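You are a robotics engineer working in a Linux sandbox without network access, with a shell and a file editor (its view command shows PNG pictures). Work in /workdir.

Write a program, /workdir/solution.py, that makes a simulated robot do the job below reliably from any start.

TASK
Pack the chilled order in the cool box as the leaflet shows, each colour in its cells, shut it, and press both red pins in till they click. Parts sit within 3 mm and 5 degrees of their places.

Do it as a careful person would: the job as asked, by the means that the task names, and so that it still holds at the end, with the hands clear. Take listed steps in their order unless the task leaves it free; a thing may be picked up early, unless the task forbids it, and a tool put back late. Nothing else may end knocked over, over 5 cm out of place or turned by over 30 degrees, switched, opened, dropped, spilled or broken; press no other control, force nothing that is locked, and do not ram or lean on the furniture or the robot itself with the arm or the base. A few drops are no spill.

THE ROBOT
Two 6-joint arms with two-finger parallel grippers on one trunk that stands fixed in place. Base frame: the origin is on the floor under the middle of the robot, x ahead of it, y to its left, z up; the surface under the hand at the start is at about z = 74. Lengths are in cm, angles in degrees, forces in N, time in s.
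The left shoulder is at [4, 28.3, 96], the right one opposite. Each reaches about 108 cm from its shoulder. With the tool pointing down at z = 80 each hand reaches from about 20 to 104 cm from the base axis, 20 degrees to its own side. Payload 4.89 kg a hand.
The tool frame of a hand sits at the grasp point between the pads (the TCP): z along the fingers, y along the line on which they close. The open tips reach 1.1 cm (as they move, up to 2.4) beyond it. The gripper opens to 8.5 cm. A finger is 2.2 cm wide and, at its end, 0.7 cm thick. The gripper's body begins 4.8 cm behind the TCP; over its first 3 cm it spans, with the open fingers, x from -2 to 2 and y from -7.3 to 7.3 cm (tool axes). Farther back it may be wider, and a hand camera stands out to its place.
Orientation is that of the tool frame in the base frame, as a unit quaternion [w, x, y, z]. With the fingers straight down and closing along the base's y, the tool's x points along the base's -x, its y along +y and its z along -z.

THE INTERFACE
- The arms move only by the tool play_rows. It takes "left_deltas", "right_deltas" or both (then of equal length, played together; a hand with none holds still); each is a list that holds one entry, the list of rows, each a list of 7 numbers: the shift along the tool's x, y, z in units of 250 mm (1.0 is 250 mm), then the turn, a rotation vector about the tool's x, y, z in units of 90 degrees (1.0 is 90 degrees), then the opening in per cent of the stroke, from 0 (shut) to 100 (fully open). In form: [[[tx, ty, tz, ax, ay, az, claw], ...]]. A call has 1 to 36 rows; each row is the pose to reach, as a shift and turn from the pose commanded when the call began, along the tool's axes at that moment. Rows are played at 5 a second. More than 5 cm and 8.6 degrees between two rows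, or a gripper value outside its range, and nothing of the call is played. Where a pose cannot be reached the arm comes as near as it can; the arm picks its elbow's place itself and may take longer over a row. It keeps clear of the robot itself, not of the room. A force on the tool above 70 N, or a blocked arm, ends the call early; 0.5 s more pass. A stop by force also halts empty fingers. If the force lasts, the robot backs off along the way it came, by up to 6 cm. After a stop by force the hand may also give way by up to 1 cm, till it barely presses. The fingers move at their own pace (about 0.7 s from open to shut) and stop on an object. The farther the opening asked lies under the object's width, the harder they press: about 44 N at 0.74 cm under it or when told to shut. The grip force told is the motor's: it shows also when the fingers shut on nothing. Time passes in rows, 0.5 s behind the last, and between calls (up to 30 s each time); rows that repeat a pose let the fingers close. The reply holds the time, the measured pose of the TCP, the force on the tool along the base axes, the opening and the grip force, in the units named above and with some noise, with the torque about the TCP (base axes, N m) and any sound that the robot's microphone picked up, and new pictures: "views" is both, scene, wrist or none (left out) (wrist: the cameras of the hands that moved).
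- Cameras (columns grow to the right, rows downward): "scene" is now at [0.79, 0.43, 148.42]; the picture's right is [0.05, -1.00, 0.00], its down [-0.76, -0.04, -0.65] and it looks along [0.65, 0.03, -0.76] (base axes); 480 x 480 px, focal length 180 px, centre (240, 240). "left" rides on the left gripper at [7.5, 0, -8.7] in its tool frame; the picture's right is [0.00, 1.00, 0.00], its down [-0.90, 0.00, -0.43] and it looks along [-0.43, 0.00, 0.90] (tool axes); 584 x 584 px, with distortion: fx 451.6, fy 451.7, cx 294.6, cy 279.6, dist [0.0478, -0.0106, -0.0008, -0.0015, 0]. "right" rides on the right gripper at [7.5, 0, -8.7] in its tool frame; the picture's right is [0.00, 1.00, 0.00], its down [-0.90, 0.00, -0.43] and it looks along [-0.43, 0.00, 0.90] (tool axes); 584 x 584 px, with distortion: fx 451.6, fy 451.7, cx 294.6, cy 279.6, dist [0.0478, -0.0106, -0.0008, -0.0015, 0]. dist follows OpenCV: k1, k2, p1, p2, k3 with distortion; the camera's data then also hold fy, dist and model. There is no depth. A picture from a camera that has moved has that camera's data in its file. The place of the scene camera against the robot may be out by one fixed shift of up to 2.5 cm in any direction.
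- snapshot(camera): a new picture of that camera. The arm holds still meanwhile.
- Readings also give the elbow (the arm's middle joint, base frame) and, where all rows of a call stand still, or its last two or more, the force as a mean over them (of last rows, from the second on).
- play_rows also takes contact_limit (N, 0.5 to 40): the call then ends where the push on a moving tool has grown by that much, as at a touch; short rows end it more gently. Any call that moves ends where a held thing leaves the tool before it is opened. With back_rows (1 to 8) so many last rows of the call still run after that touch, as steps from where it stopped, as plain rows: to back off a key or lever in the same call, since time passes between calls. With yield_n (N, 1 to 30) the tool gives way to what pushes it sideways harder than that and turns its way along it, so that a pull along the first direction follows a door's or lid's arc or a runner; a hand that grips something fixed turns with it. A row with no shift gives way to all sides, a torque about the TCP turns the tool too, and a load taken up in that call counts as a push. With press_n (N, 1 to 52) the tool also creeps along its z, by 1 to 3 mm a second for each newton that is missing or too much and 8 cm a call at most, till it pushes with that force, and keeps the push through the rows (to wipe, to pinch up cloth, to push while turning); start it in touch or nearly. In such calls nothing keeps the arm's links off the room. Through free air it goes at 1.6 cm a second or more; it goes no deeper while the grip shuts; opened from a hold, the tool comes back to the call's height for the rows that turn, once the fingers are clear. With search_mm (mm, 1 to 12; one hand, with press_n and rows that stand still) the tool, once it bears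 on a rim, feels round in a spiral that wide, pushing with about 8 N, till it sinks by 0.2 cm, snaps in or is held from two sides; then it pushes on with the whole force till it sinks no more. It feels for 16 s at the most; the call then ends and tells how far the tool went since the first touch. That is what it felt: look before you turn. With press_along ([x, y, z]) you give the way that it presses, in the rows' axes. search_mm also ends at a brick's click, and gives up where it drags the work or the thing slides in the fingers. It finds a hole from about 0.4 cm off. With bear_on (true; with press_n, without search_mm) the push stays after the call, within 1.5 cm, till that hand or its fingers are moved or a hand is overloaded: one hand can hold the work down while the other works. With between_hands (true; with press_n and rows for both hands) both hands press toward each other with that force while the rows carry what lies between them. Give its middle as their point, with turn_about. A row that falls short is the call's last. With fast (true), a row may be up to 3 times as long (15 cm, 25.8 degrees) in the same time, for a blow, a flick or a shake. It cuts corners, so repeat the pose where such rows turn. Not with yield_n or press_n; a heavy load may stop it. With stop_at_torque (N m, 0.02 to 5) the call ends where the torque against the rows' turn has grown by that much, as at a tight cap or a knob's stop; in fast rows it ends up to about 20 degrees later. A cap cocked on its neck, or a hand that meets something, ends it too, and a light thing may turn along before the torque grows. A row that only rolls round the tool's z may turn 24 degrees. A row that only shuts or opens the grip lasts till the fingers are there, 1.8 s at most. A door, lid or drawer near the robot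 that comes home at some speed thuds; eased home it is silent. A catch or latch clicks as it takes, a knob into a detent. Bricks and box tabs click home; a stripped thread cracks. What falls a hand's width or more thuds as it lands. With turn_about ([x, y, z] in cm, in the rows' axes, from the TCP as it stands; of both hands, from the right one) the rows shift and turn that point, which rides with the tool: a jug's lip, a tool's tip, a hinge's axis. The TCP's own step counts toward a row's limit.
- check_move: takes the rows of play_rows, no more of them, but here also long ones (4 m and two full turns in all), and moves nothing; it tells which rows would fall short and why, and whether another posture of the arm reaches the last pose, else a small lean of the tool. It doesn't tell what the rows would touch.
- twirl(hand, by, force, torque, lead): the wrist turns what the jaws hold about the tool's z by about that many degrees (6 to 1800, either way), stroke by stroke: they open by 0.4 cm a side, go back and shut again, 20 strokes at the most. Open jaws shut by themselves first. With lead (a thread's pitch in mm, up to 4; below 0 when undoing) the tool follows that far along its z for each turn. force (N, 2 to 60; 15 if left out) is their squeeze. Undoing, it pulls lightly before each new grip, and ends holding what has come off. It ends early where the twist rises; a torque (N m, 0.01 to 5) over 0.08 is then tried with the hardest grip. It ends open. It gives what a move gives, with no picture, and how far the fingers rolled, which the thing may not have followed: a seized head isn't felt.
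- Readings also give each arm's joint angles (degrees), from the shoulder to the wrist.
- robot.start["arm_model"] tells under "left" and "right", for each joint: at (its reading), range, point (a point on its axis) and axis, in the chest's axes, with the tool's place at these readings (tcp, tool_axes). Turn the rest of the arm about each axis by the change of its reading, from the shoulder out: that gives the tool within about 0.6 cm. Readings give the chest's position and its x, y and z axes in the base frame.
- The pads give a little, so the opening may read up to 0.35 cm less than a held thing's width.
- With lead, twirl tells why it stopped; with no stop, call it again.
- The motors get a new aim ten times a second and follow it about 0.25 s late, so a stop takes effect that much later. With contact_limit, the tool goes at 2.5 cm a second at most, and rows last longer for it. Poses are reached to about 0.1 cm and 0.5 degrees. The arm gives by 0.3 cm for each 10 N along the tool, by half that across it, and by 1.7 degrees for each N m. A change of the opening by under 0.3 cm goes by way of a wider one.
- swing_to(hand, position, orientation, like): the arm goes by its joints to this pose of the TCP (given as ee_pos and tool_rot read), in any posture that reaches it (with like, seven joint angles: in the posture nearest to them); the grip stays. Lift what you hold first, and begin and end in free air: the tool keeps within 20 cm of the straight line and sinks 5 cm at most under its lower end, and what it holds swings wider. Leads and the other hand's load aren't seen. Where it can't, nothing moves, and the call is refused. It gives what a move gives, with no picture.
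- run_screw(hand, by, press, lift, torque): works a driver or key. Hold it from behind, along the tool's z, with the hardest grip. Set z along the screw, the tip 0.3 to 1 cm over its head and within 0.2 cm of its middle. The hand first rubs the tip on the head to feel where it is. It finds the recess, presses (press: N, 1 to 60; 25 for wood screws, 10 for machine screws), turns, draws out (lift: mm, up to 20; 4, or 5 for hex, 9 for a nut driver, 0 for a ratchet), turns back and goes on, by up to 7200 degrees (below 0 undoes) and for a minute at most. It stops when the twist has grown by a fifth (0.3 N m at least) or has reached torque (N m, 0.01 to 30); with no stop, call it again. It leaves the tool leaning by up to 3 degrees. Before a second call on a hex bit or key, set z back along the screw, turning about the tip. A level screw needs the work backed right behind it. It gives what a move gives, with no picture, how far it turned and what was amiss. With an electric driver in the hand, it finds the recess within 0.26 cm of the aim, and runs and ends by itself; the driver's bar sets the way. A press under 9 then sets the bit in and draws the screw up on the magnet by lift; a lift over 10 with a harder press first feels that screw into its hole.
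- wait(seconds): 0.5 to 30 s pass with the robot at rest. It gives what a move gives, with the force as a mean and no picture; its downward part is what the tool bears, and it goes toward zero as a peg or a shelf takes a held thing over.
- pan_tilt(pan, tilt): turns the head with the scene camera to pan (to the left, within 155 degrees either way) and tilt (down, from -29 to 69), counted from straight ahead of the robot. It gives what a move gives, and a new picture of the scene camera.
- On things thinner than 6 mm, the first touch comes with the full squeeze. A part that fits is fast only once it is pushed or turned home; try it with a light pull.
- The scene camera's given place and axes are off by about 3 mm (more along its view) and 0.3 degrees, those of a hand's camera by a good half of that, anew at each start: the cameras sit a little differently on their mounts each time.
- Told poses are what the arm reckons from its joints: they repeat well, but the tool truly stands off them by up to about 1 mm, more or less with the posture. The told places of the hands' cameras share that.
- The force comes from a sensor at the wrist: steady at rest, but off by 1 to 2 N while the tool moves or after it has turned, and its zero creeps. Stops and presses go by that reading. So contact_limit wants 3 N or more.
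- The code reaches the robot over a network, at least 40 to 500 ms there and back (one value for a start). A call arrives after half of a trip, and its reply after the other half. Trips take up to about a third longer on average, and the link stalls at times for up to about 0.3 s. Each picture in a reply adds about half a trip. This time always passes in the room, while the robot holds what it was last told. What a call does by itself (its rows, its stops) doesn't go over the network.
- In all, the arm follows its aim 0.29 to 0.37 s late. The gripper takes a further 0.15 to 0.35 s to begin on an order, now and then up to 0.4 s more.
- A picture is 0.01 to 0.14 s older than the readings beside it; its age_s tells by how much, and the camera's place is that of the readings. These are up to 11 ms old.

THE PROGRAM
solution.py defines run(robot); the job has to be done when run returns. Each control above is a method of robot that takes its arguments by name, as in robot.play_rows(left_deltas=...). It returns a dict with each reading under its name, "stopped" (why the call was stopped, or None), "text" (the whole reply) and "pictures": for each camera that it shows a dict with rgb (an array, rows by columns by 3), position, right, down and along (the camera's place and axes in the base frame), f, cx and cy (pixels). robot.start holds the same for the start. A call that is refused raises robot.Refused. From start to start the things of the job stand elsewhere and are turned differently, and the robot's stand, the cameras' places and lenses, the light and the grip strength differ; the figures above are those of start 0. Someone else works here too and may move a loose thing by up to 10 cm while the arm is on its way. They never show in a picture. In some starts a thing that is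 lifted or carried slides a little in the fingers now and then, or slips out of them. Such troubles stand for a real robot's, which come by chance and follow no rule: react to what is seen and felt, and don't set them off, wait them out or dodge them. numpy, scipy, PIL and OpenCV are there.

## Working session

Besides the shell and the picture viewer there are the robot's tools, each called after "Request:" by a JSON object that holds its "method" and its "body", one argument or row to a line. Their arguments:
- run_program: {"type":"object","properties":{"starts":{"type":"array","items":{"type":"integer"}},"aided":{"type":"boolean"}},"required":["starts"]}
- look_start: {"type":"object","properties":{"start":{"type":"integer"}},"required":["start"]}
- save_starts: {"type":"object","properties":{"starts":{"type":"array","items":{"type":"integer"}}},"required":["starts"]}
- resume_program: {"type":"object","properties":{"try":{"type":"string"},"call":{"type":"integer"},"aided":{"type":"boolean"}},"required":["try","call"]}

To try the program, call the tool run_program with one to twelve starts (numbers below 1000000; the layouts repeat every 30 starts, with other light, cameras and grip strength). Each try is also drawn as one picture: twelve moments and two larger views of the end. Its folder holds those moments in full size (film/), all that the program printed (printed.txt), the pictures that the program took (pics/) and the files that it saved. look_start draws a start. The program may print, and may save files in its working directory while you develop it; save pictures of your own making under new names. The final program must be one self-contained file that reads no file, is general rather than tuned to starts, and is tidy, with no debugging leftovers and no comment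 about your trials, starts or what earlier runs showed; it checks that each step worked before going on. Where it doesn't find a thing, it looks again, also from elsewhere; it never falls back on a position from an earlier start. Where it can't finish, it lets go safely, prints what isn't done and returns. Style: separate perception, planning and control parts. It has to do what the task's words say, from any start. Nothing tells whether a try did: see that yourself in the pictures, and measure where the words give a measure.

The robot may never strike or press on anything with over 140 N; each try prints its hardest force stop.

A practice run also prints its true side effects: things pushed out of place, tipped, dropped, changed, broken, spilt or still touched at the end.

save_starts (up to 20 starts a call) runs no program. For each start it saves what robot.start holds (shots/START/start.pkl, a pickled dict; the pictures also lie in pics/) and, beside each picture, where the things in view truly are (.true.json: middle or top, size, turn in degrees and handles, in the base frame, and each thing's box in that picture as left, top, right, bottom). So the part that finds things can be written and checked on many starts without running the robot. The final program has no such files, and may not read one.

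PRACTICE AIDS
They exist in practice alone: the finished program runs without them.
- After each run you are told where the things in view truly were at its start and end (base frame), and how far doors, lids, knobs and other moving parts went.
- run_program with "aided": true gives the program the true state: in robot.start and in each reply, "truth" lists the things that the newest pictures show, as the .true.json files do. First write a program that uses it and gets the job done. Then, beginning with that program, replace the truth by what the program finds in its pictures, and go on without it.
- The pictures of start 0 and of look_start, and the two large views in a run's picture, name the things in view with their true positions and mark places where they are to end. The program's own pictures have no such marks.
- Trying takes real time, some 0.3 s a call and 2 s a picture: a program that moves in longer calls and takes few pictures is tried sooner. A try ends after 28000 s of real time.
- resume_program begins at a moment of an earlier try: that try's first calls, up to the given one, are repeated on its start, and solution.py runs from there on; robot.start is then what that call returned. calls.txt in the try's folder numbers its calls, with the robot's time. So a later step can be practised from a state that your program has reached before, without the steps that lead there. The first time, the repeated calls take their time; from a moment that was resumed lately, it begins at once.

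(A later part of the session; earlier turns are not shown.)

```bash
cd /workdir && cat src/20_models.py
```

```text
# ======================================================================================
# Models: the parts, the station, the leaflet's plan and the robot
# ======================================================================================

TABLE_Z, BOARD_Z, FLOOR_Z, RIM_Z, LIP_Z = 74.0, 75.2, 76.7, 82.65, 83.45
TABLE_X, TABLE_Y = (-48.7, 30.0), (-61.5, 57.8)
BOARD_X, BOARD_Y = (-23.1, 10.5), (-43.8, 39.65)
CELL_PITCH, HOLE_Y, LID_EAR = 4.2, 13.8, 1.35
STRIP_RACKS = {"brown strip": [(-14.0, 8.5), (-19.0, 8.5)], "yellow strip": [(-14.0, -8.0), (-19.0, -8.0)]}
PIN_HOLDERS, HOLDER_Z = [(-7.5, -17.5), (7.5, -17.5)], 78.2


@dataclass(frozen=True)
class Grip:
    """A place where the pads may close on a part: on its axis, at this height."""
    height: float
    width: float
    depth: float                # from that place to the fingertips
    spins: tuple = ()           # the hand's possible turns about the axis; none listed means any


@dataclass(frozen=True, eq=False)
class Kind:
    """A kind of part. Its frame has the origin under its foot and z along its upright axis."""
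    name: str
    tone: str
    shape: Shape
    grips: tuple
    rests: tuple                # the ways it can rest on a level surface, as rotations
    is_round: bool
    entry: float                # how deep it sits in its place
    lean_limit: float = 35.0    # of the hand against its axis while it is put in

    def resting(self, rest, x, y, yaw, surface):
        """Its pose with its middle over x, y, resting on a surface of that height."""
        pose = turn("z", yaw) @ rest
        middle = apply(pose, [self.shape.middle])[0]
        return moved(pose, (x - middle[0], y - middle[1], surface - apply(pose, self.shape.corners)[:, 2].min()))


UPRIGHT, ON_SIDE, ON_EDGE = np.eye(4), turn("y", 90), turn("x", 90)


def juice_bottle(name, tone):
    shape = Shape(lathe([(1.52, 0.0), (1.78, 0.3), (1.78, 1.15)], tone),
                  lathe([(1.79, 1.15), (1.79, 4.25)], "white"),
                  lathe([(1.78, 4.25), (1.78, 5.45), (1.35, 6.35), (0.85, 7.2)], tone),
                  lathe([(1.2, 7.2), (1.2, 8.7), (1.1, 8.8)], tone))
    return Kind(name, tone, shape, (Grip(8.0, 2.4, 0.85), Grip(4.6, 3.56, 1.0)), (UPRIGHT, ON_SIDE), True, 5.0)


def grid_strip(name, tone, length, slots):
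    """A strip along x, with two slots between the given heights."""
    half, cut = length / 2, CELL_PITCH / 2
    web = (0.0, slots[0]) if slots[0] > 0 else (slots[1], 5.0)
    teeth = [(-half, -cut - 0.18), both(cut - 0.18), (cut + 0.18, half)]
    shape = Shape(block(both(half), both(0.15), web, tone), *[block(xs, both(0.15), slots, tone) for xs in teeth])
    return Kind(name, tone, shape, (Grip(4.1, 0.3, 0.9, (0, 180)),), (UPRIGHT, ON_EDGE), False, 5.0, 20.0)


def ears(zs):
    """The two ears of the box or the lid, with their holes."""
    return [piece for side in (-1, 1) for piece in (
        block(both(2.0), (side * 11.6, side * 15.3), zs, "white"),
        lathe([(0.45, zs[1] - 0.1), (0.45, zs[1])], "hole", y=side * HOLE_Y, sides=16))]


CARROT = juice_bottle("carrot juice", "orange")
KALE = juice_bottle("kale juice", "green")
BEET = juice_bottle("beet juice", "purple")
LOGGER = Kind("temperature logger", "dark",
              Shape(lathe([(1.42, 0.0), (1.73, 0.3), (1.73, 5.8), (1.19, 6.6)], "dark"),
                    lathe([(1.19, 6.6), (1.19, 8.4), (1.0, 8.6)], "dark")),
              (Grip(7.8, 2.4, 0.85), Grip(4.6, 3.46, 1.0)), (UPRIGHT, ON_SIDE), True, 5.0)
ICE = Kind("ice block", "ice",
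           Shape(block(both(1.05), both(2.8), (0.0, 8.4), "ice", rounding=0.42),
                 lathe([(0.68, 8.4), (0.68, 9.05)], "white", sides=16)),
           (Grip(7.55, 2.1, 0.7, (90, 270)), Grip(6.6, 2.1, 1.2, (90, 270)), Grip(6.6, 5.6, 0.7, (0, 180)),
            Grip(6.6, 5.6, 0.3, (0, 180))),
           (UPRIGHT, ON_SIDE, ON_EDGE), False, 6.75, 25.0)
BROWN = grid_strip("brown strip", "brown", 13.25, (2.5, 5.0))
YELLOW = grid_strip("yellow strip", "yellow", 12.15, (0.0, 2.5))
LID = Kind("lid", "white",
           Shape(block(both(8.33), both(11.62), (0.0, 5.03), "white"),
                 block(both(1.17), both(4.97), (5.03, 7.0), "white"), *ears((0.0, LID_EAR))),
           (Grip(6.3, 2.4, 0.9, (90, 270)),), (UPRIGHT,), False, 3.2, 20.0)
PIN = Kind("pin", "red",
           Shape(lathe([(0.23, 0.0), (0.4, 0.45), (0.4, 2.6)], "red", sides=16),
                 lathe([(1.0, 2.6), (1.0, 3.9), (0.9, 4.0)], "red")),
           (Grip(3.3, 2.0, 0.55), Grip(3.5, 2.0, 0.3)), (UPRIGHT, ON_SIDE), True, 2.6, 55.0)


def cell(row, column):
    return shift(row * CELL_PITCH, column * CELL_PITCH, FLOOR_Z)


# The leaflet's steps in their order: a kind of part and its places in the station frame.
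LEAFLET = [
    (BROWN, [cell(side / 2, 0) @ turn("z", 90) for side in (1, -1)]),
    (YELLOW, [cell(0, side / 2) for side in (1, -1)]),
    (ICE, [shift(x, y, FLOOR_Z) @ turn("z", 90) for y in (8.3, -8.3) for x in (3.23, -3.23)]),
    (LOGGER, [cell(0, 0)]),
    (KALE, [cell(1, 0), cell(-1, 0)]),
    (BEET, [cell(0, 1), cell(0, -1)]),
    (CARROT, [cell(row, column) for row in (1, -1) for column in (1, -1)]),
    (LID, [shift(0, 0, RIM_Z)]),
    (PIN, [shift(0, side * HOLE_Y, RIM_Z + LID_EAR - 2.6) for side in (-1, 1)]),
]

# The racks and holders in which the parts stand that cannot safely stand by themselves.
SOCKETS = {kind: [shift(x, y, BOARD_Z) @ turn("z", 90) for x, y in STRIP_RACKS[kind.name]] for kind in (BROWN, YELLOW)}
SOCKETS[PIN] = [shift(x, y, HOLDER_Z - 2.6) for x, y in PIN_HOLDERS]


def cool_box():
    pieces = [block(both(8.33), both(11.62), (BOARD_Z, FLOOR_Z), "white"), *ears((RIM_Z - 1.4, RIM_Z))]
    for s in (-1, 1):
        pieces += [block((s * 6.17, s * 8.33), both(11.62), (BOARD_Z, RIM_Z), "white"),
                   block(both(8.33), (s * 9.45, s * 11.62), (BOARD_Z, RIM_Z), "white"),
                   block((s * 6.17, s * 6.93), both(10.2), (RIM_Z, LIP_Z), "white"),
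                   block(both(6.93), (s * 9.45, s * 10.2), (RIM_Z, LIP_Z), "white"),
                   block(both(6.17), (s * 6.67, s * 7.15), (FLOOR_Z, FLOOR_Z + 5), "white"),
                   block(both(0.3), (s * 7.15, s * 9.45), (FLOOR_Z, FLOOR_Z + 5), "white")]
        pieces += [block(xs, (s * 6.15, s * 6.67), (FLOOR_Z, FLOOR_Z + 5), "white")
                   for xs in ((-6.17, -2.28), both(1.92), (2.28, 6.17))]
    return Shape(*pieces)


def fittings():
    """The wooden things on the board: strip racks, ice racks, pin holders and the box's corner blocks."""
    shapes = [Shape(*[block((x + s * 0.2, x + s * 0.8), (y - 4.4, y + 4.4), (BOARD_Z, 76.3), "wood") for s in (-1, 1)])
              for places in STRIP_RACKS.values() for x, y in places]
    shapes.append(Shape(*[block((-19.8, -15.8), (y - 0.22, y + 0.22), (BOARD_Z, 76.5), "wood")
                          for first in (-19.15, -25.3, -31.4, -37.55) for y in (first, first - 2.68)]))
    shapes += [Shape(block((x - 1.6, x + 1.6), (y - 1.6, y + 1.6), (BOARD_Z, HOLDER_Z), "wood")) for x, y in PIN_HOLDERS]
    shapes += [Shape(block((a * 8.4, a * 9.4), (b * 9.0, b * 12.7), (BOARD_Z, 77.2), "wood"),
                     block((a * 5.7, a * 9.4), (b * 11.7, b * 12.7), (BOARD_Z, 77.2), "wood"))
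               for a, b in product((-1, 1), repeat=2)]
    return shapes


BOX = cool_box()
TABLE = Shape(block((TABLE_X[0], TABLE_X[1] + 10), (TABLE_Y[0], 150.0), (60.0, TABLE_Z), "wood"))
BOARD = Shape(block(BOARD_X, BOARD_Y, (TABLE_Z, BOARD_Z), "mat"))
LEAFLET_STAND = Shape(Piece([(x, y, z) for y in (-22.8, 19.2) for x, z in ((11.2, 74.0), (25.8, 100.6), (30.0, 74.0))],
                            "white"))
ROOM = [Shape(block((-160.0, -33.0), (-110.0, -63.8), (0.0, 200.0))),       # storage rack
        Shape(block((32.0, 60.0), (-110.0, 150.0), (0.0, 200.0))),          # back wall
        Shape(block((-160.0, 60.0), (-130.0, -100.0), (0.0, 200.0))),       # side wall
        Shape(block((-10.0, 60.0), (-70.0, 150.0), (144.0, 200.0)))]        # wall shelf
ON_TABLE = [BOX, LEAFLET_STAND, *fittings()]
CLUTTER = Shape(block(TABLE_X, TABLE_Y, (TABLE_Z, 85.0)))                   # where loose things may be

SIDES = {"left": 1, "right": -1}
UPPER_ARM, FOREARM, ARM_OFFSET, WRIST_LINK, HAND_LINK = 42.5, 39.2, 13.4, 10.0, 24.2
JOINT_LOW = np.array([-100.0, -60.0, 14.0, -50.0, 22.0, -168.0])
JOINT_HIGH = np.array([100.0, 100.0, 152.0, 260.0, 158.0, 168.0])
STROKE = 8.5
POINTING_DOWN = turn("y", 180)
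TRUNK = Body(Shape(block((-20.0, 22.0), both(55.0), (0.0, 82.0)), block(both(8.0), both(7.0), (0.0, 160.0))), np.eye(4))


def shoulder(side):
    return np.array([6.0, 42.0 * SIDES[side], 96.0])


def arm_frames(side, joints):
    """The frames at the shoulder, elbow, first wrist joint and tool, for joint angles (... x 6)."""
    s, q = SIDES[side], np.moveaxis(np.asarray(joints, float), -1, 0)
    upper = shift(*shoulder(side)) @ turn("z", -s * q[0]) @ turn("y", q[1])
    elbow = upper @ shift(z=UPPER_ARM) @ turn("y", q[2])
    wrist = elbow @ shift(0, -s * ARM_OFFSET, FOREARM) @ turn("y", -q[3])
    tool = (wrist @ shift(WRIST_LINK) @ turn("x", s * q[4]) @ turn("y", q[5]) @ turn("x", s * 90) @ turn("z", 180)
            @ shift(z=HAND_LINK))
    return upper, elbow, wrist, tool


def arm_joints(side, tool):
    """The joint angles, elbow up, for tool poses (... x 4 x 4); NaN where the arm cannot take the pose."""
    s, along = SIDES[side], tool[..., :3, 2]
    centre = tool[..., :3, 3] - HAND_LINK * along - shoulder(side)
    with np.errstate(invalid="ignore"):
        pan = (np.arctan2(centre[..., 1], centre[..., 0])
               + s * np.arcsin(ARM_OFFSET / np.hypot(centre[..., 0], centre[..., 1])))
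        ahead = np.stack([np.cos(pan), np.sin(pan), 0 * pan], axis=-1)
        across = np.cross(UP, ahead)
        link = unit(np.cross(along, across))
        wrist = centre - WRIST_LINK * link
        out, high = np.sum(wrist * ahead, axis=-1), wrist[..., 2]
        bend = np.arccos((out ** 2 + high ** 2 - UPPER_ARM ** 2 - FOREARM ** 2) / (2 * UPPER_ARM * FOREARM))
        lift = np.arctan2(out, high) - np.arctan2(FOREARM * np.sin(bend), UPPER_ARM + FOREARM * np.cos(bend))
        pitch = lift + bend + np.arctan2(link[..., 2], np.sum(link * ahead, axis=-1))
        sway = np.arccos(-s * np.sum(along * across, axis=-1))
        roll = -s * np.arctan2(np.sum(link * tool[..., :3, 1], axis=-1), -np.sum(link * tool[..., :3, 0], axis=-1))
        joints = np.degrees(np.stack([-s * pan, lift, bend, pitch, sway, roll], axis=-1))
        possible = np.all((joints >= JOINT_LOW) & (joints <= JOINT_HIGH), axis=-1)
    return np.where(possible[..., None], joints, np.nan)


def fingertip(opening):
    """How far the fingertips reach beyond the TCP."""
    return float(np.interp(opening, [0.0, 1.2, 2.4, 4.0, 5.6, 7.0, 8.5], [2.39, 2.42, 2.38, 2.23, 1.96, 1.6, 1.07]))


@lru_cache(maxsize=None)
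def hand_balls(opening):
    """Balls (x, y, z, radius) in the tool frame that fill the gripper, with its camera."""
    half, tip = opening / 2, fingertip(opening)
    knuckle, heel = np.array([half + 0.9, tip - 4.4]), np.array([half + 2.5, tip - 4.9])
    crank = np.array([5.4 + opening * 0.13, -6.4 - opening * 0.3])
    finger = [(x, half + y, tip, 0.0) for x in (-1.1, 0.0, 1.1) for y in (0.0, 0.7)]
    finger += [(x, half + 0.35, tip - z, 0.35) for x in (-0.78, 0.0, 0.78) for z in (0.35, 1.0, 1.7, 2.4, 3.2)]
    finger += [(x, half + 0.95, tip - z, 0.35) for x in (-0.35, 0.35) for z in (1.05, 1.8, 2.6, 3.3)]
    finger += [(x, *(knuckle + k * ((1.3, -6.8) - knuckle)), 0.85) for x in (-1.2, 0.0, 1.2) for k in (0, 0.3, 0.6)]
    finger += [(x, *(heel + k * (crank - heel)), 0.95) for x in (-0.6, 0.6) for k in (0, 0.25, 0.5, 0.75, 1)]
    body = [(0.0, y, -6.9, 2.2) for y in (-2.2, 0.0, 2.2)] + [(0.0, 0.0, -z, 4.4) for z in (12, 15, 18)]
    body += [(-4.3, y, -z, 1.9) for y in (-0.8, 0.8) for z in (8.4, 10.3)]
    camera = [(5.3, 0.0, -11.0, 1.5)] + [(8.1, y, -9.2, 2.3) for y in (-1.0, 1.0)]
    return np.array(finger + [(x, -y, z, r) for x, y, z, r in finger] + body + camera)


def link_balls(side, joints):
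    """Centres (... x n x 3) and radii of balls that fill the arm's links with a margin; the wrist comes first."""
    s = SIDES[side]
    upper, elbow, wrist, tool = arm_frames(side, joints)
    groups = [(tool, [(0, 0, -z) for z in (21, 24, 27)], 5.0),
              (wrist, [(x, 0, 0) for x in (-2, 2, 6)] + [(0, s * y, 0) for y in (4, 8, 12, 15)], 5.0),
              (elbow, [(0, -s * 0.7, z) for z in np.linspace(8, FOREARM, 11)], 5.0),
              (upper, [(0, -s * y, UPPER_ARM) for y in (0, 7, 14)], 7.0),
              (upper, [(0, -s * 13.8, z) for z in np.linspace(0, 36, 7)], 6.5)]
    return (np.concatenate([apply(frame, centres) for frame, centres, _ in groups], axis=-2),
            np.concatenate([np.full(len(centres), radius) for _, centres, radius in groups]))


class Part(Body):
    """A part of the order, where it was last seen."""

    def __init__(self, kind, pose):
        super().__init__(kind.shape, pose)
        self.kind = kind
        self.place = None       # the number of the leaflet's place that it has been packed into

    @property
    def packed(self):
        return self.place is not None

    @property
    def tilt(self):
        return angle_between(self.pose[:3, 2], UP)


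class Scene:
    """What is known of the workplace: where the station is, and the parts found so far."""

    def __init__(self, station):
        self.station = station
        self.parts = []

    def bodies(self, shapes):
        return [Body(shape, self.station) for shape in shapes]

    def obstacles(self, without=None):
        return [TRUNK, *self.bodies([TABLE, BOARD, *ON_TABLE, *ROOM]), *(p for p in self.parts if p is not without)]

    def missing(self, kind):
        return len(dict(LEAFLET)[kind]) - sum(part.kind is kind for part in self.parts)

    def open_places(self, kind):
        """The leaflet's places for the kind that are still empty, by their numbers."""
        filled = [part.place for part in self.parts if part.kind is kind]
        return {number: self.station @ pose for number, pose in enumerate(dict(LEAFLET)[kind]) if number not in filled}

    def local(self, points):
        return apply(inverse(self.station), points)

    def spread(self, xs, ys, z, count=25):
        """Points all over a level rectangle of the station."""
        return apply(self.station, list(product(np.linspace(*xs, count), np.linspace(*ys, count), [z])))

    def at_box(self, pose):
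        """Whether a part at this pose is in or on the box."""
        x, y, z = self.local([pose[:3, 3]])[0]
        return abs(x) < BOX.high[0] and abs(y) < BOX.high[1] and z > FLOOR_Z - 0.3

    def on_table(self, point):
        x, y, _ = self.local([point])[0]
        return TABLE_X[0] < x < TABLE_X[1] and TABLE_Y[0] < y < TABLE_Y[1]

    def off_board(self, points):
        """How far the points lie outside the board, seen from above; below zero over it."""
        x, y, _ = self.local(points).T
        return np.max([BOARD_X[0] - x, x - BOARD_X[1], BOARD_Y[0] - y, y - BOARD_Y[1]], axis=0)

    def surface(self, point):
        """The height of the board or the table under a point."""
        return BOARD_Z if self.off_board([point])[0] < 0 else TABLE_Z

    def may_bear(self, points, surface):
        """Whether things roughly over these points could rest on a surface of that height."""
        return self.off_board(points) * (1 if surface == BOARD_Z else -1) < 1.5
```

```bash
cd /workdir && cat src/30_perception.py
```

```text
# ======================================================================================
# Perception: pictures, edge fits, calibration and the search for parts
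# ======================================================================================

# Typical log(red / green) and log(blue / green) of each tone under neutral light.
PALETTE = {"white": [(0.0, 0.0)], "mat": [(-0.3, 0.29)], "wood": [(0.2, -0.33)], "brown": [(0.33, -0.45)],
           "ice": [(-1.1, 0.5), (-0.58, 0.33)], "yellow": [(0.09, -0.72), (0.2, -1.1)],
           "orange": [(0.56, -1.25), (0.87, -1.2), (0.55, -0.8)], "red": [(1.45, -0.1), (1.1, -0.15)],
           "green": [(-0.95, -0.8), (-0.28, -1.1), (-0.33, -0.55)], "purple": [(0.95, 0.9), (1.05, 0.4), (0.6, 0.1)]}
TONES = [*PALETTE, "dark", "hole", "ground", "unseen"]
DARKNESS = 50.0
RESTING_SLACK, PROPPED_SLACK = (0.5, 0.5, 0.08, 0.3, 0.3, 10.0), (0.5, 0.5, 0.5, 12.0, 12.0, 12.0)
SEARCH_ORDER = [LID, BROWN, YELLOW, ICE, CARROT, KALE, BEET, LOGGER, PIN]
LOOKS_LIKE = {"wood": ("wood", "brown"), "brown": ("wood", "brown"), "ice": ("ice", "mat"), "hole": ()}


def tone_numbers(*tones):
    return [TONES.index(other) for tone in tones for other in LOOKS_LIKE.get(tone, (tone,))]


def is_tone(labels, *tones):
    return np.isin(np.arange(len(TONES)), tone_numbers(*tones))[labels]


def chroma(colours):
    logs = np.log(colours + 4.0)
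    return logs[..., ::2] - logs[..., 1:2]


def told_pose(picture):
    pose = shift(*picture["position"])
    axes = np.array([picture["right"], picture["down"], picture["along"]])
    pose[:3, :3] = Rotation.from_matrix(axes.T).as_matrix()
    return pose


class Camera:
    """What is learnt about one camera: its true seat against the told one, and its colour cast."""

    def __init__(self):
        self.correction = np.eye(4)
        self.cast = np.array([-0.09, 0.02])


class View:
    """One picture, freed of distortion. A hand's picture comes with its tool pose and finger opening."""

    def __init__(self, picture, camera, tool=None, opening=STROKE):
        self.camera, self.tool, self.opening = camera, tool, opening
        self.told = told_pose(picture)
        self.focal = np.array([picture["f"], picture.get("fy", picture["f"])])
        self.centre = np.array([picture["cx"], picture["cy"]])
        lens = np.array([[self.focal[0], 0, self.centre[0]], [0, self.focal[1], self.centre[1]], [0, 0, 1]])
        rgb = np.asarray(picture["rgb"], np.float32)
        self.size = rgb.shape[1::-1]
        maps = cv2.initUndistortRectifyMap(lens, np.array(picture.get("dist", np.zeros(5))), None, lens, self.size,
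                                           cv2.CV_32FC1)
        self.image = cv2.remap(cv2.GaussianBlur(rgb, (0, 0), 0.8), *maps, cv2.INTER_LINEAR, borderValue=(-1e6,) * 3)
        self.clear = (self.image[..., 0] >= 0).astype(np.uint8)
        self.image = np.maximum(self.image, 0.0)
        if tool is not None:
            self.blank_hand()
        self.clear = cv2.erode(self.clear, np.ones((5, 5)), borderValue=0)

    @property
    def pose(self):
        return self.told @ self.camera.correction

    @property
    def eye(self):
        return self.pose[:3, 3]

    @cached_property
    def labels(self):
        """The number of each pixel's tone."""
        tint = chroma(self.image) - self.camera.cast.astype(np.float32)
        labels, nearest = np.zeros(self.clear.shape, np.uint8), np.full(self.clear.shape, np.inf, np.float32)
        for number, samples in enumerate(PALETTE.values()):
            for red, blue in samples:
                apart = (tint[..., 0] - red) ** 2 + (tint[..., 1] - blue) ** 2
                labels[apart < nearest] = number
                nearest = np.minimum(nearest, apart)
        labels[(np.linalg.norm(tint, axis=-1) < 0.3) & (self.image[..., 1] < DARKNESS)] = TONES.index("dark")
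        labels[self.clear == 0] = TONES.index("unseen")
        return labels

    def project(self, points, pose=None):
        """The pixels at which points (... x 3) are seen, from the camera's pose or from another one."""
        pose = self.pose if pose is None else pose
        local = (points - pose[:3, 3]) @ pose[:3, :3]
        return local[..., :2] / np.maximum(local[..., 2:], 0.05) * self.focal + self.centre

    def sight(self, pixels):
        """The directions in which pixels (... x 2) look."""
        flat = (pixels - self.centre) / self.focal
        return unit(np.concatenate([flat, np.ones_like(flat[..., :1])], axis=-1)) @ self.pose[:3, :3].T

    def lookup(self, plane, pixels):
        """The values of a picture plane at the pixels; those outside count as on its border."""
        column, row = np.moveaxis(np.clip(np.rint(pixels), 0, np.subtract(self.size, 1)).astype(int), -1, 0)
        return plane[row, column]

    def outline(self, *clouds, margin=0):
        """Which pixels show the convex hull of one of the clouds of points."""
        plane = np.zeros(self.size[::-1], np.uint8)
        for points in clouds:
            ahead = points[(points - self.eye) @ self.pose[:3, 2] > 0.5]
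            if len(ahead) > 2:
                cv2.fillConvexPoly(plane, cv2.convexHull(np.rint(self.project(ahead)).astype(np.int32)), 1)
        return cv2.dilate(plane, np.ones((2 * margin + 1,) * 2)) > 0

    def blank_hand(self):
        half, tip = self.opening / 2, fingertip(self.opening)
        for s in (-1, 1):
            pad = product(both(1.15), (s * (half - 0.05), s * (half + 0.8)), (tip + 0.05, tip - 4.0))
            back = product(both(0.8), (s * half, s * (half + 1.4)), (tip - 0.8, tip - 4.0))
            links = [(x, s * y, z) for x in both(2.0) for y, z in (
                (half, tip - 4.2), (half + 0.8, tip - 3.6), (half + 3.6, tip - 4.3), (0.4, -6.2), (7.5, -8.0))]
            self.clear[self.outline(*[apply(self.tool, list(points)) for points in (pad, back, links)])] = 0


def visible_edges(view, body, screens):
    """Points on those outlines and creases of the body that the view shows, with their directions and lengths."""
    rows = body.shape.edge_samples
    sight = unit(apply(inverse(body.pose), [view.eye]) - rows[:, :3])
    first, second = (np.sum(rows[:, k:k + 3] * sight, axis=1) > 0 for k in (6, 9))
    crease = np.sum(rows[:, 6:9] * rows[:, 9:12], axis=1) < 0.6
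    rows = rows[(first != second) | (first & crease)]
    rows = rows[view.lookup(view.clear, view.project(apply(body.pose, rows[:, :3]))) > 0]
    for screen in (body, *screens):
        rows = rows[~screen.hides(apply(body.pose, rows[:, :3]), view.eye)]
    return rows[:, :3], rows[:, 3:6], rows[:, 12]


def match_edges(view, body, screens, reach):
    """Pairs points on the body's edges with edges in the picture up to reach pixels away.

    Returns the points (in the body's frame), the pixels found, their normals and weights, and the weight of
    all points that should have shown an edge."""
    points, directions, lengths = visible_edges(view, body, screens)
    if len(points) < 3:
        return np.zeros((0, 3)), np.zeros((0, 2)), np.zeros((0, 2)), np.zeros(0), 0.0
    pixels = view.project(apply(body.pose, points))
    run = view.project(apply(body.pose, points + lengths[:, None] * directions)) - pixels
    weights = np.minimum(np.linalg.norm(run, axis=1) / 5, 1.0)
    along = unit(run)
    normals = along[:, ::-1] * (-1, 1)
    step, local = 0.5, min(reach, 3.5)
    offsets = np.arange(-np.ceil(reach + 3), np.ceil(reach + 3) + step / 2, step)
    lines = pixels[:, None] + offsets[:, None] * normals[:, None]
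    profile = sum(cv2.remap(view.image, (lines + k * along[:, None]).astype(np.float32), None, cv2.INTER_LINEAR)
                  for k in (-1.5, 0.0, 1.5)) / 3
    strength = np.linalg.norm(np.gradient(profile, step, axis=1) / np.sqrt(profile + 20.0), axis=-1)
    strength *= view.lookup(view.clear, lines)
    expected = np.zeros(len(points))
    if reach > local:
        grid = np.arange(-np.ceil(reach), reach + 1)
        shifts = np.array([d for d in product(grid, grid) if np.hypot(*d) <= reach])
        slots = np.rint((normals @ shifts.T - offsets[0]) / step).astype(int)
        votes = weights @ np.take_along_axis(np.tanh(strength / 1.5), slots, axis=1)
        expected = normals @ shifts[np.argmax(votes * (1 - 0.1 * np.sum(shifts ** 2, axis=1) / reach ** 2))]
    before, middle, after = strength[:, :-2], strength[:, 1:-1], strength[:, 2:]
    apart = (offsets[1:-1] - expected[:, None]) / local
    peaks = (middle >= before) & (middle > after) & (before * after > 0) & (middle > 0.3) & (np.abs(apart) <= 1)
    best = np.arange(len(points)), np.argmax(peaks * np.sqrt(middle) * np.exp(-apart ** 2), axis=1)
    bend = np.maximum(2 * middle[best] - before[best] - after[best], 1e-6)
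    found = pixels + (offsets[1:-1][best[1]] + step * (after[best] - before[best]) / (2 * bend))[:, None] * normals
    good = peaks[best]
    return points[good], found[good], normals[good], weights[good], weights.sum()


def fit_edges(views, body, slack, screens=(), reach=0.6, pivot=None, camera_slack=np.zeros(6)):
    """Moves the body until its edges lie on those in the views, which may be up to reach cm off.

    slack tells how far it may shift (cm) and turn (degrees) along the axes of the pivot, and camera_slack
    the same for the views' camera, whose correction is then changed too.
    Returns the new pose and the share of its edges that the views confirm."""
    pivot = shift(*body.middle) if pivot is None else pivot
    scale = np.r_[slack, camera_slack] * np.tile(np.repeat([1.0, np.pi / 180], 3), 2)
    free = np.eye(12)[scale > 0] * scale
    first_correction = views[0].camera.correction

    def unpack(x):
        steps = x @ free
        return pivot @ twist(steps[:6]) @ inverse(pivot) @ body.pose, twist(steps[6:])

    def misfit(x, matches):
        pose, change = unpack(x)
        return np.concatenate([np.sum((view.project(apply(pose, points), seat @ change) - found) * normals, axis=1)
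                               for view, seat, (points, found, normals, _, _) in zip(views, seats, matches)])

    seats = [view.pose for view in views]
    screens = [[screen for screen in screens if screen.may_hide(body, view.eye)] for view in views]
    x = np.zeros(len(free))
    for narrowing in (1.0, 0.4, 0.0, 0.0):
        placed = Body(body.shape, unpack(x)[0])
        matches = [match_edges(view, placed, in_front,
                               max(2.5, narrowing * reach * view.focal[0] / np.linalg.norm(placed.middle - view.eye)))
                   for view, in_front in zip(views, screens)]
        weights = np.concatenate([match[3] for match in matches])
        first = misfit(x, matches)
        slopes = np.stack([(misfit(x + 1e-3 * e, matches) - first) / 1e-3 for e in np.eye(len(x))], axis=1)
        step = np.zeros(len(x))
        for tolerance in (30.0, 4.0, 2.0, 1.0, 0.7, 0.7)[0 if narrowing else 2:]:
            trust = 0.3 * weights / (1 + ((first + slopes @ step) / tolerance) ** 2)
            step = -np.linalg.solve((slopes.T * trust) @ slopes + np.eye(len(x)), (slopes.T * trust) @ first + x)
        x += step
        if np.any(camera_slack):
            views[0].camera.correction = first_correction @ unpack(x)[1]
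    confirmed = weights[np.abs(misfit(x, matches)) < 1.2].sum()
    return unpack(x)[0], confirmed / max(sum(match[4] for match in matches), 1.0)


def agreement(views, labels, shape, poses, tone):
    """How the shape, at each of the poses, agrees with the views' labels.

    Returns a score, the area that shows in the main tone and the area where bare ground shows instead;
    each view counts up to 1."""
    places, normals, tones = shape.patches
    worth = np.full((len(TONES), len(TONES)), -0.15)
    worth[:, TONES.index("ground")] = -1.0
    worth[:, TONES.index("unseen")] = 0.0
    for own in np.unique(tones):
        worth[TONES.index(own), tone_numbers(own)] = 1.0
    expected = np.array([TONES.index(own) for own in tones])
    points, normals = apply(poses, places - 0.1 * normals), normals @ np.swapaxes(poses[:, :3, :3], 1, 2)
    totals = np.zeros((3, len(poses)))
    for view, plane in zip(views, labels):
        facing = np.maximum(np.einsum("hpk,hk->hp", normals, unit(view.eye - points[:, 0])), 0.0)
        value = worth[expected, view.lookup(plane, view.project(points))]
        totals += np.sum(facing * [value, (value == 1.0) & (tones == tone), value == -1.0], axis=-1) / (len(places) / 4)
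    return totals


class Search:
    """Looks for parts in a set of views. What the known bodies account for is left out of them."""

    def __init__(self, scene, views, known):
        self.scene, self.views, self.known = scene, views, []
        self.labels = [view.labels.copy() for view in views]
        self.chance = np.random.default_rng(0)
        for body in known:
            self.account_for(body)
        for view, labels in zip(views, self.labels):
            table, board = (view.outline(scene.spread(xs, ys, z)) for xs, ys, z in (
                (TABLE_X, TABLE_Y, TABLE_Z), (BOARD_X, BOARD_Y, BOARD_Z)))
            labels[(board | ~table) & is_tone(labels, "mat") | ~board & is_tone(labels, "wood")] = TONES.index("ground")

    def account_for(self, body):
        self.known.append(body)
        for tone in {piece.tone for piece in body.shape.pieces}:
            clouds = [apply(body.pose, piece.corners) for piece in body.shape.pieces if piece.tone == tone]
            for view, labels in zip(self.views, self.labels):
                cover = view.outline(*clouds, margin=2)
                labels[cover] = np.where(is_tone(labels[cover], tone, "dark"), TONES.index("unseen"), labels[cover])

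    def showing(self, point):
        """The views in which a point lies well inside the picture, with their labels."""
        pairs = [(view, labels) for view, labels in zip(self.views, self.labels)
                 if np.all(np.abs(view.project(point) / view.size - 0.5) < 0.55)]
        return [view for view, _ in pairs], [labels for _, labels in pairs]

    def evidence(self, part):
        return agreement(*self.showing(part.middle), part.shape, part.pose[None], part.kind.tone)[:, 0]

    def judge(self, kind, pose):
        """Refines a supposed pose by the edges. Returns it with a score, which is 0 if the part is not there."""
        part = Part(kind, pose)
        views, labels = self.showing(part.middle)
        if not views:
            return pose, 0.0
        pose, confirmed = fit_edges(views, part, RESTING_SLACK, self.known)
        if confirmed < 0.85 and len(views) > 1:
            propped = fit_edges(views, Part(kind, pose), PROPPED_SLACK, self.known)
            pose, confirmed = propped if propped[1] > confirmed + 0.1 else (pose, confirmed)
        score, shown, bare = agreement(views, labels, kind.shape, pose[None], kind.tone)[:, 0]
        self.verdict = confirmed, score, shown, bare
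        plausible = self.scene.on_table(part.middle) and shown > 0.2 and bare < 0.7 * shown and confirmed > 0.45
        return pose, max(score, 0.01) * confirmed * plausible

    def blobs(self, kind):
        """Yields views and pixels where the kind's tone shows on the table unaccounted for, thickest first."""
        tried = [np.uint8(~view.outline(self.scene.spread(TABLE_X, TABLE_Y, 78.0))) for view in self.views]
        for _ in range(12):
            best = 0.12 * np.median(kind.shape.high - kind.shape.low), None, None, 0
            for number, (view, labels, done) in enumerate(zip(self.views, self.labels, tried)):
                mask = cv2.morphologyEx((labels == TONES.index(kind.tone)).astype(np.uint8), cv2.MORPH_CLOSE, np.ones((3, 3)))
                _, depth, _, pixel = cv2.minMaxLoc(cv2.distanceTransform(mask, cv2.DIST_L2, 3) * (done == 0))
                thickness = depth * (view.eye[2] - 78.0) / view.focal[0]
                if thickness > best[0]:
                    best = thickness, number, pixel, depth
            _, number, pixel, depth = best
            if number is None:
                return
            cv2.circle(tried[number], pixel, int(2 * depth), 1, -1)
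            yield self.views[number], np.array(pixel, float)

    def guesses(self, kind, view, pixel):
        """Resting poses in which the part would cover the pixel, in groups of one rest and a like heading."""
        places, _, tones = kind.shape.patches
        anchors = 0.7 * places[tones == kind.tone][:14] + 0.3 * kind.shape.middle
        sight = view.sight(pixel)
        for rest, surface in product(kind.rests, (TABLE_Z, BOARD_Z)):
            level = kind.resting(rest, 0.0, 0.0, 0.0, surface)
            for headings in [[0.0]] if kind.is_round and abs(rest[2, 2]) == 1 else np.arange(0, 360, 15).reshape(-1, 3):
                poses = np.repeat(turn("z", np.array(headings)) @ level, len(anchors), axis=0)
                offsets = apply(poses[::len(anchors)], anchors).reshape(-1, 3)
                poses[:, :2, 3] += (view.eye + (offsets[:, 2:] - view.eye[2]) / sight[2] * sight - offsets)[:, :2]
                middles = apply(poses, [kind.shape.middle])[:, 0]
                poses = poses[self.scene.may_bear(middles, surface)]
                if len(poses):
                    yield poses

    def climb(self, kind, poses, views, labels):
        """The pose near the given ones that agrees best with the views, and its score."""
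        for spread in (1.0, 0.6, 0.3, 0.0):
            scores = agreement(views, labels, kind.shape, poses, kind.tone)[0]
            best = poses[np.argmax(scores)]
            pivot = shift(*Part(kind, best).middle)
            steps = self.chance.normal(size=(60, 3)) * spread * np.arange(60).clip(0, 1)[:, None]
            poses = turn("z", 10 * steps[:, 2])
            poses[:, :2, 3] = steps[:, :2] * kind.shape.radius / 7
            poses = pivot @ poses @ inverse(pivot) @ best
        return best, scores.max()

    def candidates(self, kind, hints):
        """Yields lists of rival poses: first the hints, then what each blob of the kind's tone suggests."""
        yield from ([pose] for pose in hints)
        for view, pixel in self.blobs(kind):
            sight = view.sight(pixel)
            views, labels = self.showing(view.eye + (78.0 - view.eye[2]) / sight[2] * sight)
            groups = sorted(self.guesses(kind, view, pixel),
                            key=lambda poses: -agreement(views, labels, kind.shape, poses, kind.tone)[0].max())
            peaks = [self.climb(kind, poses, views, labels) for poses in groups[:5]]
            bar = max([0.1] + [0.75 * height for _, height in peaks])
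            yield [pose for pose, height in peaks if height > bar]

    def find(self, kind, count, hints=()):
        """Up to so many more parts of the kind; hints are poses worth trying first."""
        found = []
        for rivals in self.candidates(kind, hints):
            pose, score = max((self.judge(kind, pose) for pose in rivals), key=lambda result: result[1], default=(None, 0))
            if score > 0:
                found.append(Part(kind, pose))
                self.judge(kind, pose); found[-1].verdict = self.verdict
                self.account_for(found[-1])
                if len(found) == count:
                    break
        return found


def locate_station(view):
    """The station's rough pose, from the colours of board, table, box and leaflet, and the share that fits."""
    level = Scene(np.eye(4))
    ground = level.spread(TABLE_X, TABLE_Y, TABLE_Z, 40)
    ground[:, 2] = [level.surface(point) for point in ground]
    marks = {"wood": ground[ground[:, 2] == TABLE_Z], "mat": ground[ground[:, 2] == BOARD_Z],
             "white": np.vstack([places[normals[:, 2] > 0.3].repeat(3, axis=0)
                                 for places, normals, _ in (BOX.patches, LEAFLET_STAND.patches)])}
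    pose, share = shift(75.0), 0.0
    for span, step in ((30.0, 2.0), (3.0, 0.5)):
        offsets = np.arange(-span, span + step / 2, step)
        poses = np.array([pose @ shift(x, y) for x, y in product(offsets, offsets)])
        fitting = sum(view.lookup(is_tone(view.labels, tone), view.project(apply(poses, points))).sum(axis=1)
                      for tone, points in marks.items())
        pose, share = poses[np.argmax(fitting)], fitting.max() / sum(map(len, marks.values()))
    return pose, share


def calibrate(views, station):
    """Sets the correction and colour cast of a hand's camera from its views of the empty box.

    Returns the station's pose as that hand finds it, and the share of the box's edges that fit."""
    camera, results = views[0].camera, []
    for depth in (0.0, 0.3, -0.3):
        camera.correction, pose = shift(z=depth), station
        for reach in (1.2, 0.5):
            pose, confirmed = fit_edges(views, Body(BOX, pose), (1.0, 1.0, 0.1, 0.0, 0.0, 1.0), reach=reach,
                                        camera_slack=(0.15, 0.15, 0.2, 0.25, 0.25, 0.25))
        results.append((confirmed, pose, camera.correction))
    confirmed, pose, camera.correction = max(results, key=lambda result: result[0])
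    rim = apply(pose, list(product(both(7.6), np.linspace(-10, 10, 20), [RIM_Z])))
    colours = [view.lookup(view.image, pixels)[view.lookup(view.clear, pixels) > 0]
               for view in views for pixels in [view.project(rim)]]
    if confirmed > 0.7:
        camera.cast = np.median(chroma(np.vstack(colours)), axis=0)
    return pose, confirmed


def update_parts(scene, views, held=None):
    """Checks the loose parts against new views, forgets those that are gone and looks for all that are missing."""
    search = Search(scene, views, scene.bodies(ON_TABLE) + [part for part in scene.parts if part.packed])
    doubtful = []
    for part in [part for part in scene.parts if not part.packed]:
        _, shown, bare = search.evidence(part)
        if bare > 0.15 + 0.4 * shown:
            doubtful.append((part, bare > 0.2 + shown))
            scene.parts.remove(part)
        else:
            search.account_for(part)
    for kind in SEARCH_ORDER:
        missing = scene.missing(kind) - (kind is held)
        hints = [part.pose for part, _ in doubtful if part.kind is kind]
        hints += [scene.station @ pose for pose in SOCKETS.get(kind, ())]
        found = search.find(kind, missing, hints) if missing else []
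        scene.parts += found
        unrefuted = [part for part, refuted in doubtful if part.kind is kind and not refuted]
        scene.parts += unrefuted[:missing - len(found)]
```

```bash
cd /workdir && cat src/40_planning.py
```

```text
# ======================================================================================
# Planning: clearance, routes, viewpoints, grasps and the moves that bring a part to its place
# ======================================================================================

PARKED = {"left": np.array([-22.0, -18.0, 108.0, 90.0, 90.0, 0.0]), "right": np.array([0.0, -25.0, 112.0, 87.0, 90.0, 0.0])}
PICK_PLAY, RELEASE_PLAY = 1.3, 0.6      # how much wider than the part the fingers are opened
STANDOFF = 3.0                          # the last stretch down to a part, or to the table, is upright
LEANS = np.arange(-135, 136, 7.5)       # of the hand against a part's axis, about the line on which it closes
SPINS = np.arange(0, 360, 15)
MOVE_COST = 3.0                         # of one more move, against the costs of awkward holds


class Trouble(Exception):
    """A step that did not work out."""


@dataclass(frozen=True)
class Load:
    """A part in the fingers, with its pose in the tool frame."""
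    kind: Kind
    grip: Grip
    in_hand: np.ndarray

    @property
    def skin(self):
        return apply(self.in_hand, self.kind.shape.skin)


@dataclass(frozen=True)
class Move:
    """A part is taken by one hand and set down at the target, which may be one of the leaflet's places."""
    part: Part
    side: str
    load: Load
    target: np.ndarray
    place: int | None


def clearance(side, joints, opening, bodies, load=None, other=None):
    """The smallest gap, up to 3 cm, between the arm (with its load) and the bodies, for each posture."""
    gaps = np.full(len(joints), -np.inf)
    possible = ~np.isnan(joints[:, 0])
    if not possible.any():
        return gaps
    tools = arm_frames(side, joints[possible])[3]
    balls = hand_balls(round(opening, 1))
    if load is not None:
        balls = np.vstack([balls, np.pad(load.skin, ((0, 0), (0, 1)))])
    links, link_radii = link_balls(side, joints[possible])
    centres = np.concatenate([apply(tools, balls[:, :3]), links], axis=1)
    radii = np.r_[balls[:, 3], link_radii]

    def gap_to(mine, theirs, their_radii):
        apart = np.linalg.norm(centres[:, mine, None] - theirs[..., None, :, :], axis=-1)
        return (apart - radii[mine, None] - their_radii).min(axis=(1, 2))

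    big = np.flatnonzero(radii > 0.9)
    gap = np.minimum(3.0, gap_to(big[big < len(balls)], links[:, 10:], link_radii[10:]))
    if other is not None:
        gap = np.minimum(gap, gap_to(big, *other))
    flat, flat_radii = centres.reshape(-1, 3), np.tile(radii, len(centres))
    lows, highs = (flat - flat_radii[:, None] - 3.0).T.copy(), (flat + flat_radii[:, None] + 3.0).T.copy()
    for body in bodies:
        low, high = body.bounds
        near = np.flatnonzero(np.all((lows < high[:, None]) & (highs > low[:, None]), axis=0))
        if len(near):
            np.minimum.at(gap, near // len(radii), body.distance(flat[near], flat_radii[near]))
    gaps[possible] = gap
    return gaps


def arm_balls(side, joints):
    """The whole arm as balls, for the other arm to keep away from."""
    centres, radii = link_balls(side, joints)
    hand = apply(arm_frames(side, joints)[3], [(0, 0, -4), (0, 0, -13)])
    return np.vstack([centres, hand]), np.r_[radii, 11.0, 11.0]


def opposite(side):
    return "left" if side == "right" else "right"


def sweep(side, start, end):
    """Postures on the straight way in joint space, one row of motion apart."""
    tools = arm_frames(side, np.linspace(start, end, 13))[3]
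    travel = np.linalg.norm(np.diff(tools[:, :3, 3], axis=0), axis=1).max() * 12
    rotation = np.degrees(Rotation.from_matrix(inverse(tools[:-1])[:, :3, :3] @ tools[1:, :3, :3]).magnitude()).max() * 12
    return np.linspace(start, end, int(max(travel / 4.4, rotation / 7.8)) + 2)[1:]


def lifted(side, tool, rises):
    """The pose raised by each amount, and drawn in toward the shoulder as far as the arm's reach demands.

    Those that the arm cannot reach even so are left out."""
    inward = unit((shoulder(side) - tool[:3, 3]) * (1, 1, 0))
    options = np.tile(tool, (len(rises), 9, 1, 1))
    options[..., :3, 3] += np.multiply.outer(rises, UP + np.outer(np.linspace(0, 1, 9), inward))
    reachable = ~np.isnan(arm_joints(side, options)[..., 0])
    return options[np.arange(len(rises)), reachable.argmax(axis=1)][reachable.any(axis=1)]


def strain(joints):
    """A cost for postures near a stretched elbow, a folded wrist or the end of the hand's roll."""
    return (np.maximum(0.0, 40.0 - joints[..., 2]) / 12 + np.maximum(0.0, np.abs(joints[..., 4] - 90.0) - 45.0) / 15
            + np.abs(joints[..., 5]) / 400 + np.maximum(0.0, np.abs(joints[..., 5]) - 155.0) / 5)


@lru_cache(maxsize=None)
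def grip_frames(kind):
    """The tool's poses in the part's frame for each grip, lean and spin."""
    return np.array([shift(z=grip.height) @ turn("z", SPINS) @ turn("y", LEANS)[:, None] @ POINTING_DOWN
                     @ shift(z=grip.depth - fingertip(grip.width)) for grip in kind.grips])


def upright_rise(scene, kind, pose):
    """How far a part must go straight up from the pose before it is free."""
    return kind.entry + 1.5 if scene.at_box(pose) or kind is PIN else STANDOFF


def finger_play(scene, pose):
    return RELEASE_PLAY if scene.at_box(pose) else PICK_PLAY


class Holds:
    """The cost of each way (side, grip, lean, spin) in which a hand can hold the part at one pose."""

    def __init__(self, planner, part, place=None):
        self.planner, self.part, self.place = planner, part, place
        kind, scene = part.kind, planner.scene
        self.play = finger_play(scene, part.pose)
        self.tools = part.pose @ grip_frames(kind)
        self.cost = np.full((len(SIDES), *self.tools.shape[:3]), np.inf)
        self.checked = set()
        bodies = scene.obstacles(part) + [part]
        slant = angle_between(self.tools[..., :3, 2], -UP)
        sensible = (np.abs(self.tools[..., 2, 1]) < 0.2) & (slant < 91.0)
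        if place is not None:
            sensible &= slant < kind.lean_limit + 1
        for (s, side), (g, grip) in product(enumerate(SIDES), enumerate(kind.grips)):
            usable = sensible[g] & np.isin(SPINS, grip.spins or SPINS)
            tools = self.tools[g][usable]
            gaps = planner.gaps(side, tools, grip.width + self.play, bodies)
            near = gaps > 0.05
            gaps[near] = np.minimum(gaps[near], planner.gaps(side, tools[near], grip.width, bodies[:-1]))
            cost = (slant[g][usable] / 35) ** 2 + strain(arm_joints(side, tools)) + 4 * np.maximum(0.0, 0.4 - gaps) + g / 4
            self.cost[s, g][usable] = np.where(gaps > 0.05, cost, np.inf)

    def best_spin(self, key):
        """The cheapest spin for a side, grip and lean, or None if it proves to have no way out and is struck."""
        spin = np.argmin(self.cost[key])
        if (key, spin) not in self.checked:
            self.checked.add((key, spin))
            side, grip = list(SIDES)[key[0]], self.part.kind.grips[key[1]]
            load = Load(self.part.kind, grip, inverse(grip_frames(self.part.kind)[key[1:]][spin]))
            tool = self.tools[key[1:]][spin]
            if any(self.planner.way_out(side, tool, grip.width + self.play, carried, self.part) is None
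                   for carried in (load, None)):
                self.cost[key][spin] = np.inf
                return None
        return spin

    def move_to(self, other):
        """The cheapest move from this pose to the other one, or None if a hold had to be struck."""
        totals = self.cost.min(axis=-1) + other.cost.min(axis=-1)
        key = np.unravel_index(np.argmin(totals), totals.shape)
        spins = self.best_spin(key), other.best_spin(key)
        if None in spins:
            return None
        kind = self.part.kind
        load = Load(kind, kind.grips[key[1]], inverse(grip_frames(kind)[key[1:]][spins[0]]))
        return Move(self.part, list(SIDES)[key[0]], load, other.tools[key[1:]][spins[1]] @ load.in_hand, other.place)


def cheapest_chain(sources, stopovers, places):
    """The first move and the cost of the cheapest chain of moves from a source, by stopovers, to a place."""
    nodes = sources + stopovers + places
    while True:
        costs = np.array([node.cost.min(axis=-1).ravel() for node in nodes])
        links = np.array([(row + costs).min(axis=1) for row in costs]) + MOVE_COST
        links[:, :len(sources)] = links[len(nodes) - len(places):] = np.inf
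        totals, previous, _ = dijkstra(links, indices=range(len(sources)), min_only=True, return_predecessors=True)
        chain = [len(nodes) - len(places) + np.argmin(totals[-len(places):])]
        if np.isinf(totals[chain[0]]):
            return None, np.inf
        while previous[chain[0]] >= 0:
            chain.insert(0, previous[chain[0]])
        moves = list(takewhile(bool, (nodes[a].move_to(nodes[b]) for a, b in zip(chain, chain[1:]))))
        if len(moves) == len(chain) - 1:
            return moves[0], totals[chain[-1]]


class Planner:
    """Plans for one arm at a time; the other one is taken to be parked."""

    def __init__(self, scene):
        self.scene = scene

    def gaps(self, side, tools, opening, bodies, load=None):
        parked = arm_balls(opposite(side), PARKED[opposite(side)])
        return clearance(side, arm_joints(side, tools), opening, bodies, load, parked)

    def transit_bodies(self, without=None):
        return self.scene.obstacles(without) + self.scene.bodies([CLUTTER])

    def route(self, side, start, end, opening, other, load=None, without=None):
        """Tool poses that lead from one posture to another above everything on the table."""
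        bodies = self.transit_bodies(without)
        nodes = [start, end]
        for joints in (start, end):
            nodes += list(arm_joints(side, lifted(side, arm_frames(side, joints)[3], [-4.0, 5.0, 12.0, 20.0])))
        nodes += [np.array([pan, 10.0, 85.0, 95.0, 90.0, roll])
                  for pan in {start[0], end[0], 15.0} for roll in {start[5], end[5]}]
        margin = min(1.2, clearance(side, np.array([start, end]), opening, bodies, load, other).min() - 0.2)
        queue, settled = [(0, (0,))], set()
        while queue:
            queue.sort()
            rows, way = queue.pop(0)
            if way[-1] in settled:
                continue
            if len(way) > 1:
                stretch = sweep(side, nodes[way[-2]], nodes[way[-1]])
                if clearance(side, stretch, opening, bodies, load, other).min() < margin:
                    continue
            if way[-1] == 1:
                return arm_frames(side, np.vstack([sweep(side, nodes[a], nodes[b]) for a, b in zip(way, way[1:])]))[3]
            settled.add(way[-1])
            queue += [(rows + 1 + len(sweep(side, nodes[way[-1]], nodes[k])), way + (k,))
                      for k in range(len(nodes)) if k not in settled]
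        raise Trouble(f"the {side} arm has no free way")

    def way_out(self, side, tool, opening, load=None, without=None):
        """The two corners of the way from a low pose up to where the hand can travel freely, or None."""
        rise = STANDOFF if load is None else upright_rise(self.scene, load.kind, tool @ load.in_hand)
        corner = moved(tool, rise * UP)
        tops = lifted(side, corner, np.arange(0.0, 20.0))
        free = np.flatnonzero(self.gaps(side, tops, opening, self.transit_bodies(without), load) > 1.0)
        if not len(free):
            return None
        bodies = self.scene.obstacles(without)
        if min(self.gaps(side, straight(tool, corner, 0.7), opening, bodies).min(),
               self.gaps(side, straight(corner, tops[free[0]], 1.0), opening, bodies, load).min()) < 0.05:
            return None
        return corner, tops[free[0]]

    def viewpoint(self, side, mount, target, distance, like, avoid=()):
        """A tool pose whose camera sees the target from that distance, turned as nearly as may be like a given one.

        Lines of sight to avoid may be listed. Returns None if there is no such pose."""
        headings, leans, extra = np.array(list(product(range(-180, 180, 10), range(-20, 51, 10), (-3, 0, 5)))).T
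        tools = turn("z", headings) @ turn("y", -leans) @ POINTING_DOWN
        sight = (tools @ mount)[:, :3, :3] @ (0.0, -np.sin(np.radians(8)), np.cos(np.radians(8)))
        eyes = target - (distance + extra)[:, None] * sight
        tools[:, :3, 3] = eyes - tools[:, :3, :3] @ mount[:3, 3]
        cost = np.degrees(Rotation.from_matrix(like[:3, :3].T @ tools[:, :3, :3]).magnitude()) / 30
        cost += np.abs(leans) / 25 + np.abs(extra) / 4 + strain(arm_joints(side, tools)) / 2
        for line in avoid:
            cost += np.maximum(0.0, 30.0 - angle_between(sight, line)) / 5
        order = np.argsort(cost)[:np.isfinite(cost).sum()]
        screens = [body for body in self.scene.obstacles() if body.distance(np.array([target]))[0] > 0.5]
        for batch in np.array_split(order, len(order) // 20 + 1):
            for k, gap in zip(batch, self.gaps(side, tools[batch], STROKE, self.transit_bodies())):
                if gap > 1.5 and not any(body.hides(np.array([target]), eyes[k])[0] for body in screens):
                    return tools[k]
        return None

    def free_spots(self, kind, count):
        """Roomy, level places on the table for a part of the kind, the handiest first."""
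        scene, radius = self.scene, kind.shape.radius
        spots = scene.spread((TABLE_X[0] + 9, 0.0), (-45.0, 45.0), 77.5, 30)
        room = np.min([body.distance(spots, far=25.0) for body in scene.obstacles()
                       if body.shape not in (TABLE, BOARD)], axis=0) - radius
        cost = np.maximum(0.0, 5.0 - room) / 2 + np.abs(spots[:, 1] + 8.0) / 25 + np.abs(spots[:, 0] - 58.0) / 15
        cost[(room < 1.0) | (np.abs(scene.off_board(spots)) < radius)] = np.inf
        chosen = []
        while len(chosen) < count and np.isfinite(cost.min()):
            chosen.append(spots[np.argmin(cost)])
            cost[np.linalg.norm(spots - chosen[-1], axis=1) < 12.0] = np.inf
        return chosen

    def stopovers(self, kind, standing):
        """The ways, standing or lying, in which a part may be set down to be taken anew."""
        scene = self.scene
        if standing and kind in SOCKETS:
            parts = [Part(kind, scene.station @ pose) for pose in SOCKETS[kind]]
            return [part for part in parts if all(other.distance(part.middle[None])[0] > 1.0 for other in scene.parts)]
        yaws = range(0, 360, 45) if not standing else [0] if kind.is_round else range(0, 180, 45)
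        return [Part(kind, kind.resting(rest, *spot[:2], yaw, scene.surface(spot)))
                for spot in self.free_spots(kind, 5 if standing else 3)
                for rest in kind.rests if (rest is UPRIGHT) == standing for yaw in yaws]

    def next_move(self, kind):
        """The move that best brings a part of the kind toward an empty place, if need be by way of stopovers."""
        parts = [part for part in self.scene.parts if part.kind is kind and not part.packed]
        sources = [Holds(self, part) for part in parts]
        places = [Holds(self, Part(kind, pose), number) for number, pose in self.scene.open_places(kind).items()]
        move, cost = cheapest_chain(sources, [], places)
        stopovers = []
        for moves, standing in ((2, True), (4, False)):
            if cost > moves * MOVE_COST + 2:
                stopovers += [Holds(self, part) for part in self.stopovers(kind, standing)]
                move, cost = cheapest_chain(sources, stopovers, places)
        self.cost = cost
        return move or self.clearing_move(parts)

    def clearing_move(self, parts):
        """A move that takes the nearest loose neighbour away from the parts."""
        def apart(other):
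            return min(other.distance(part.middle[None], far=30.0)[0] for part in parts)

        for other in sorted((part for part in self.scene.parts if not part.packed and part not in parts), key=apart):
            for standing in (True, False) if apart(other) < 12.0 else ():
                away = [Holds(self, part) for part in self.stopovers(other.kind, standing) if apart(part) > 14.0]
                move = cheapest_chain([Holds(self, other)], [], away)[0] if away else None
                if move:
                    return move
        raise Trouble(f"no hand can get at the {parts[0].kind.name}")
```

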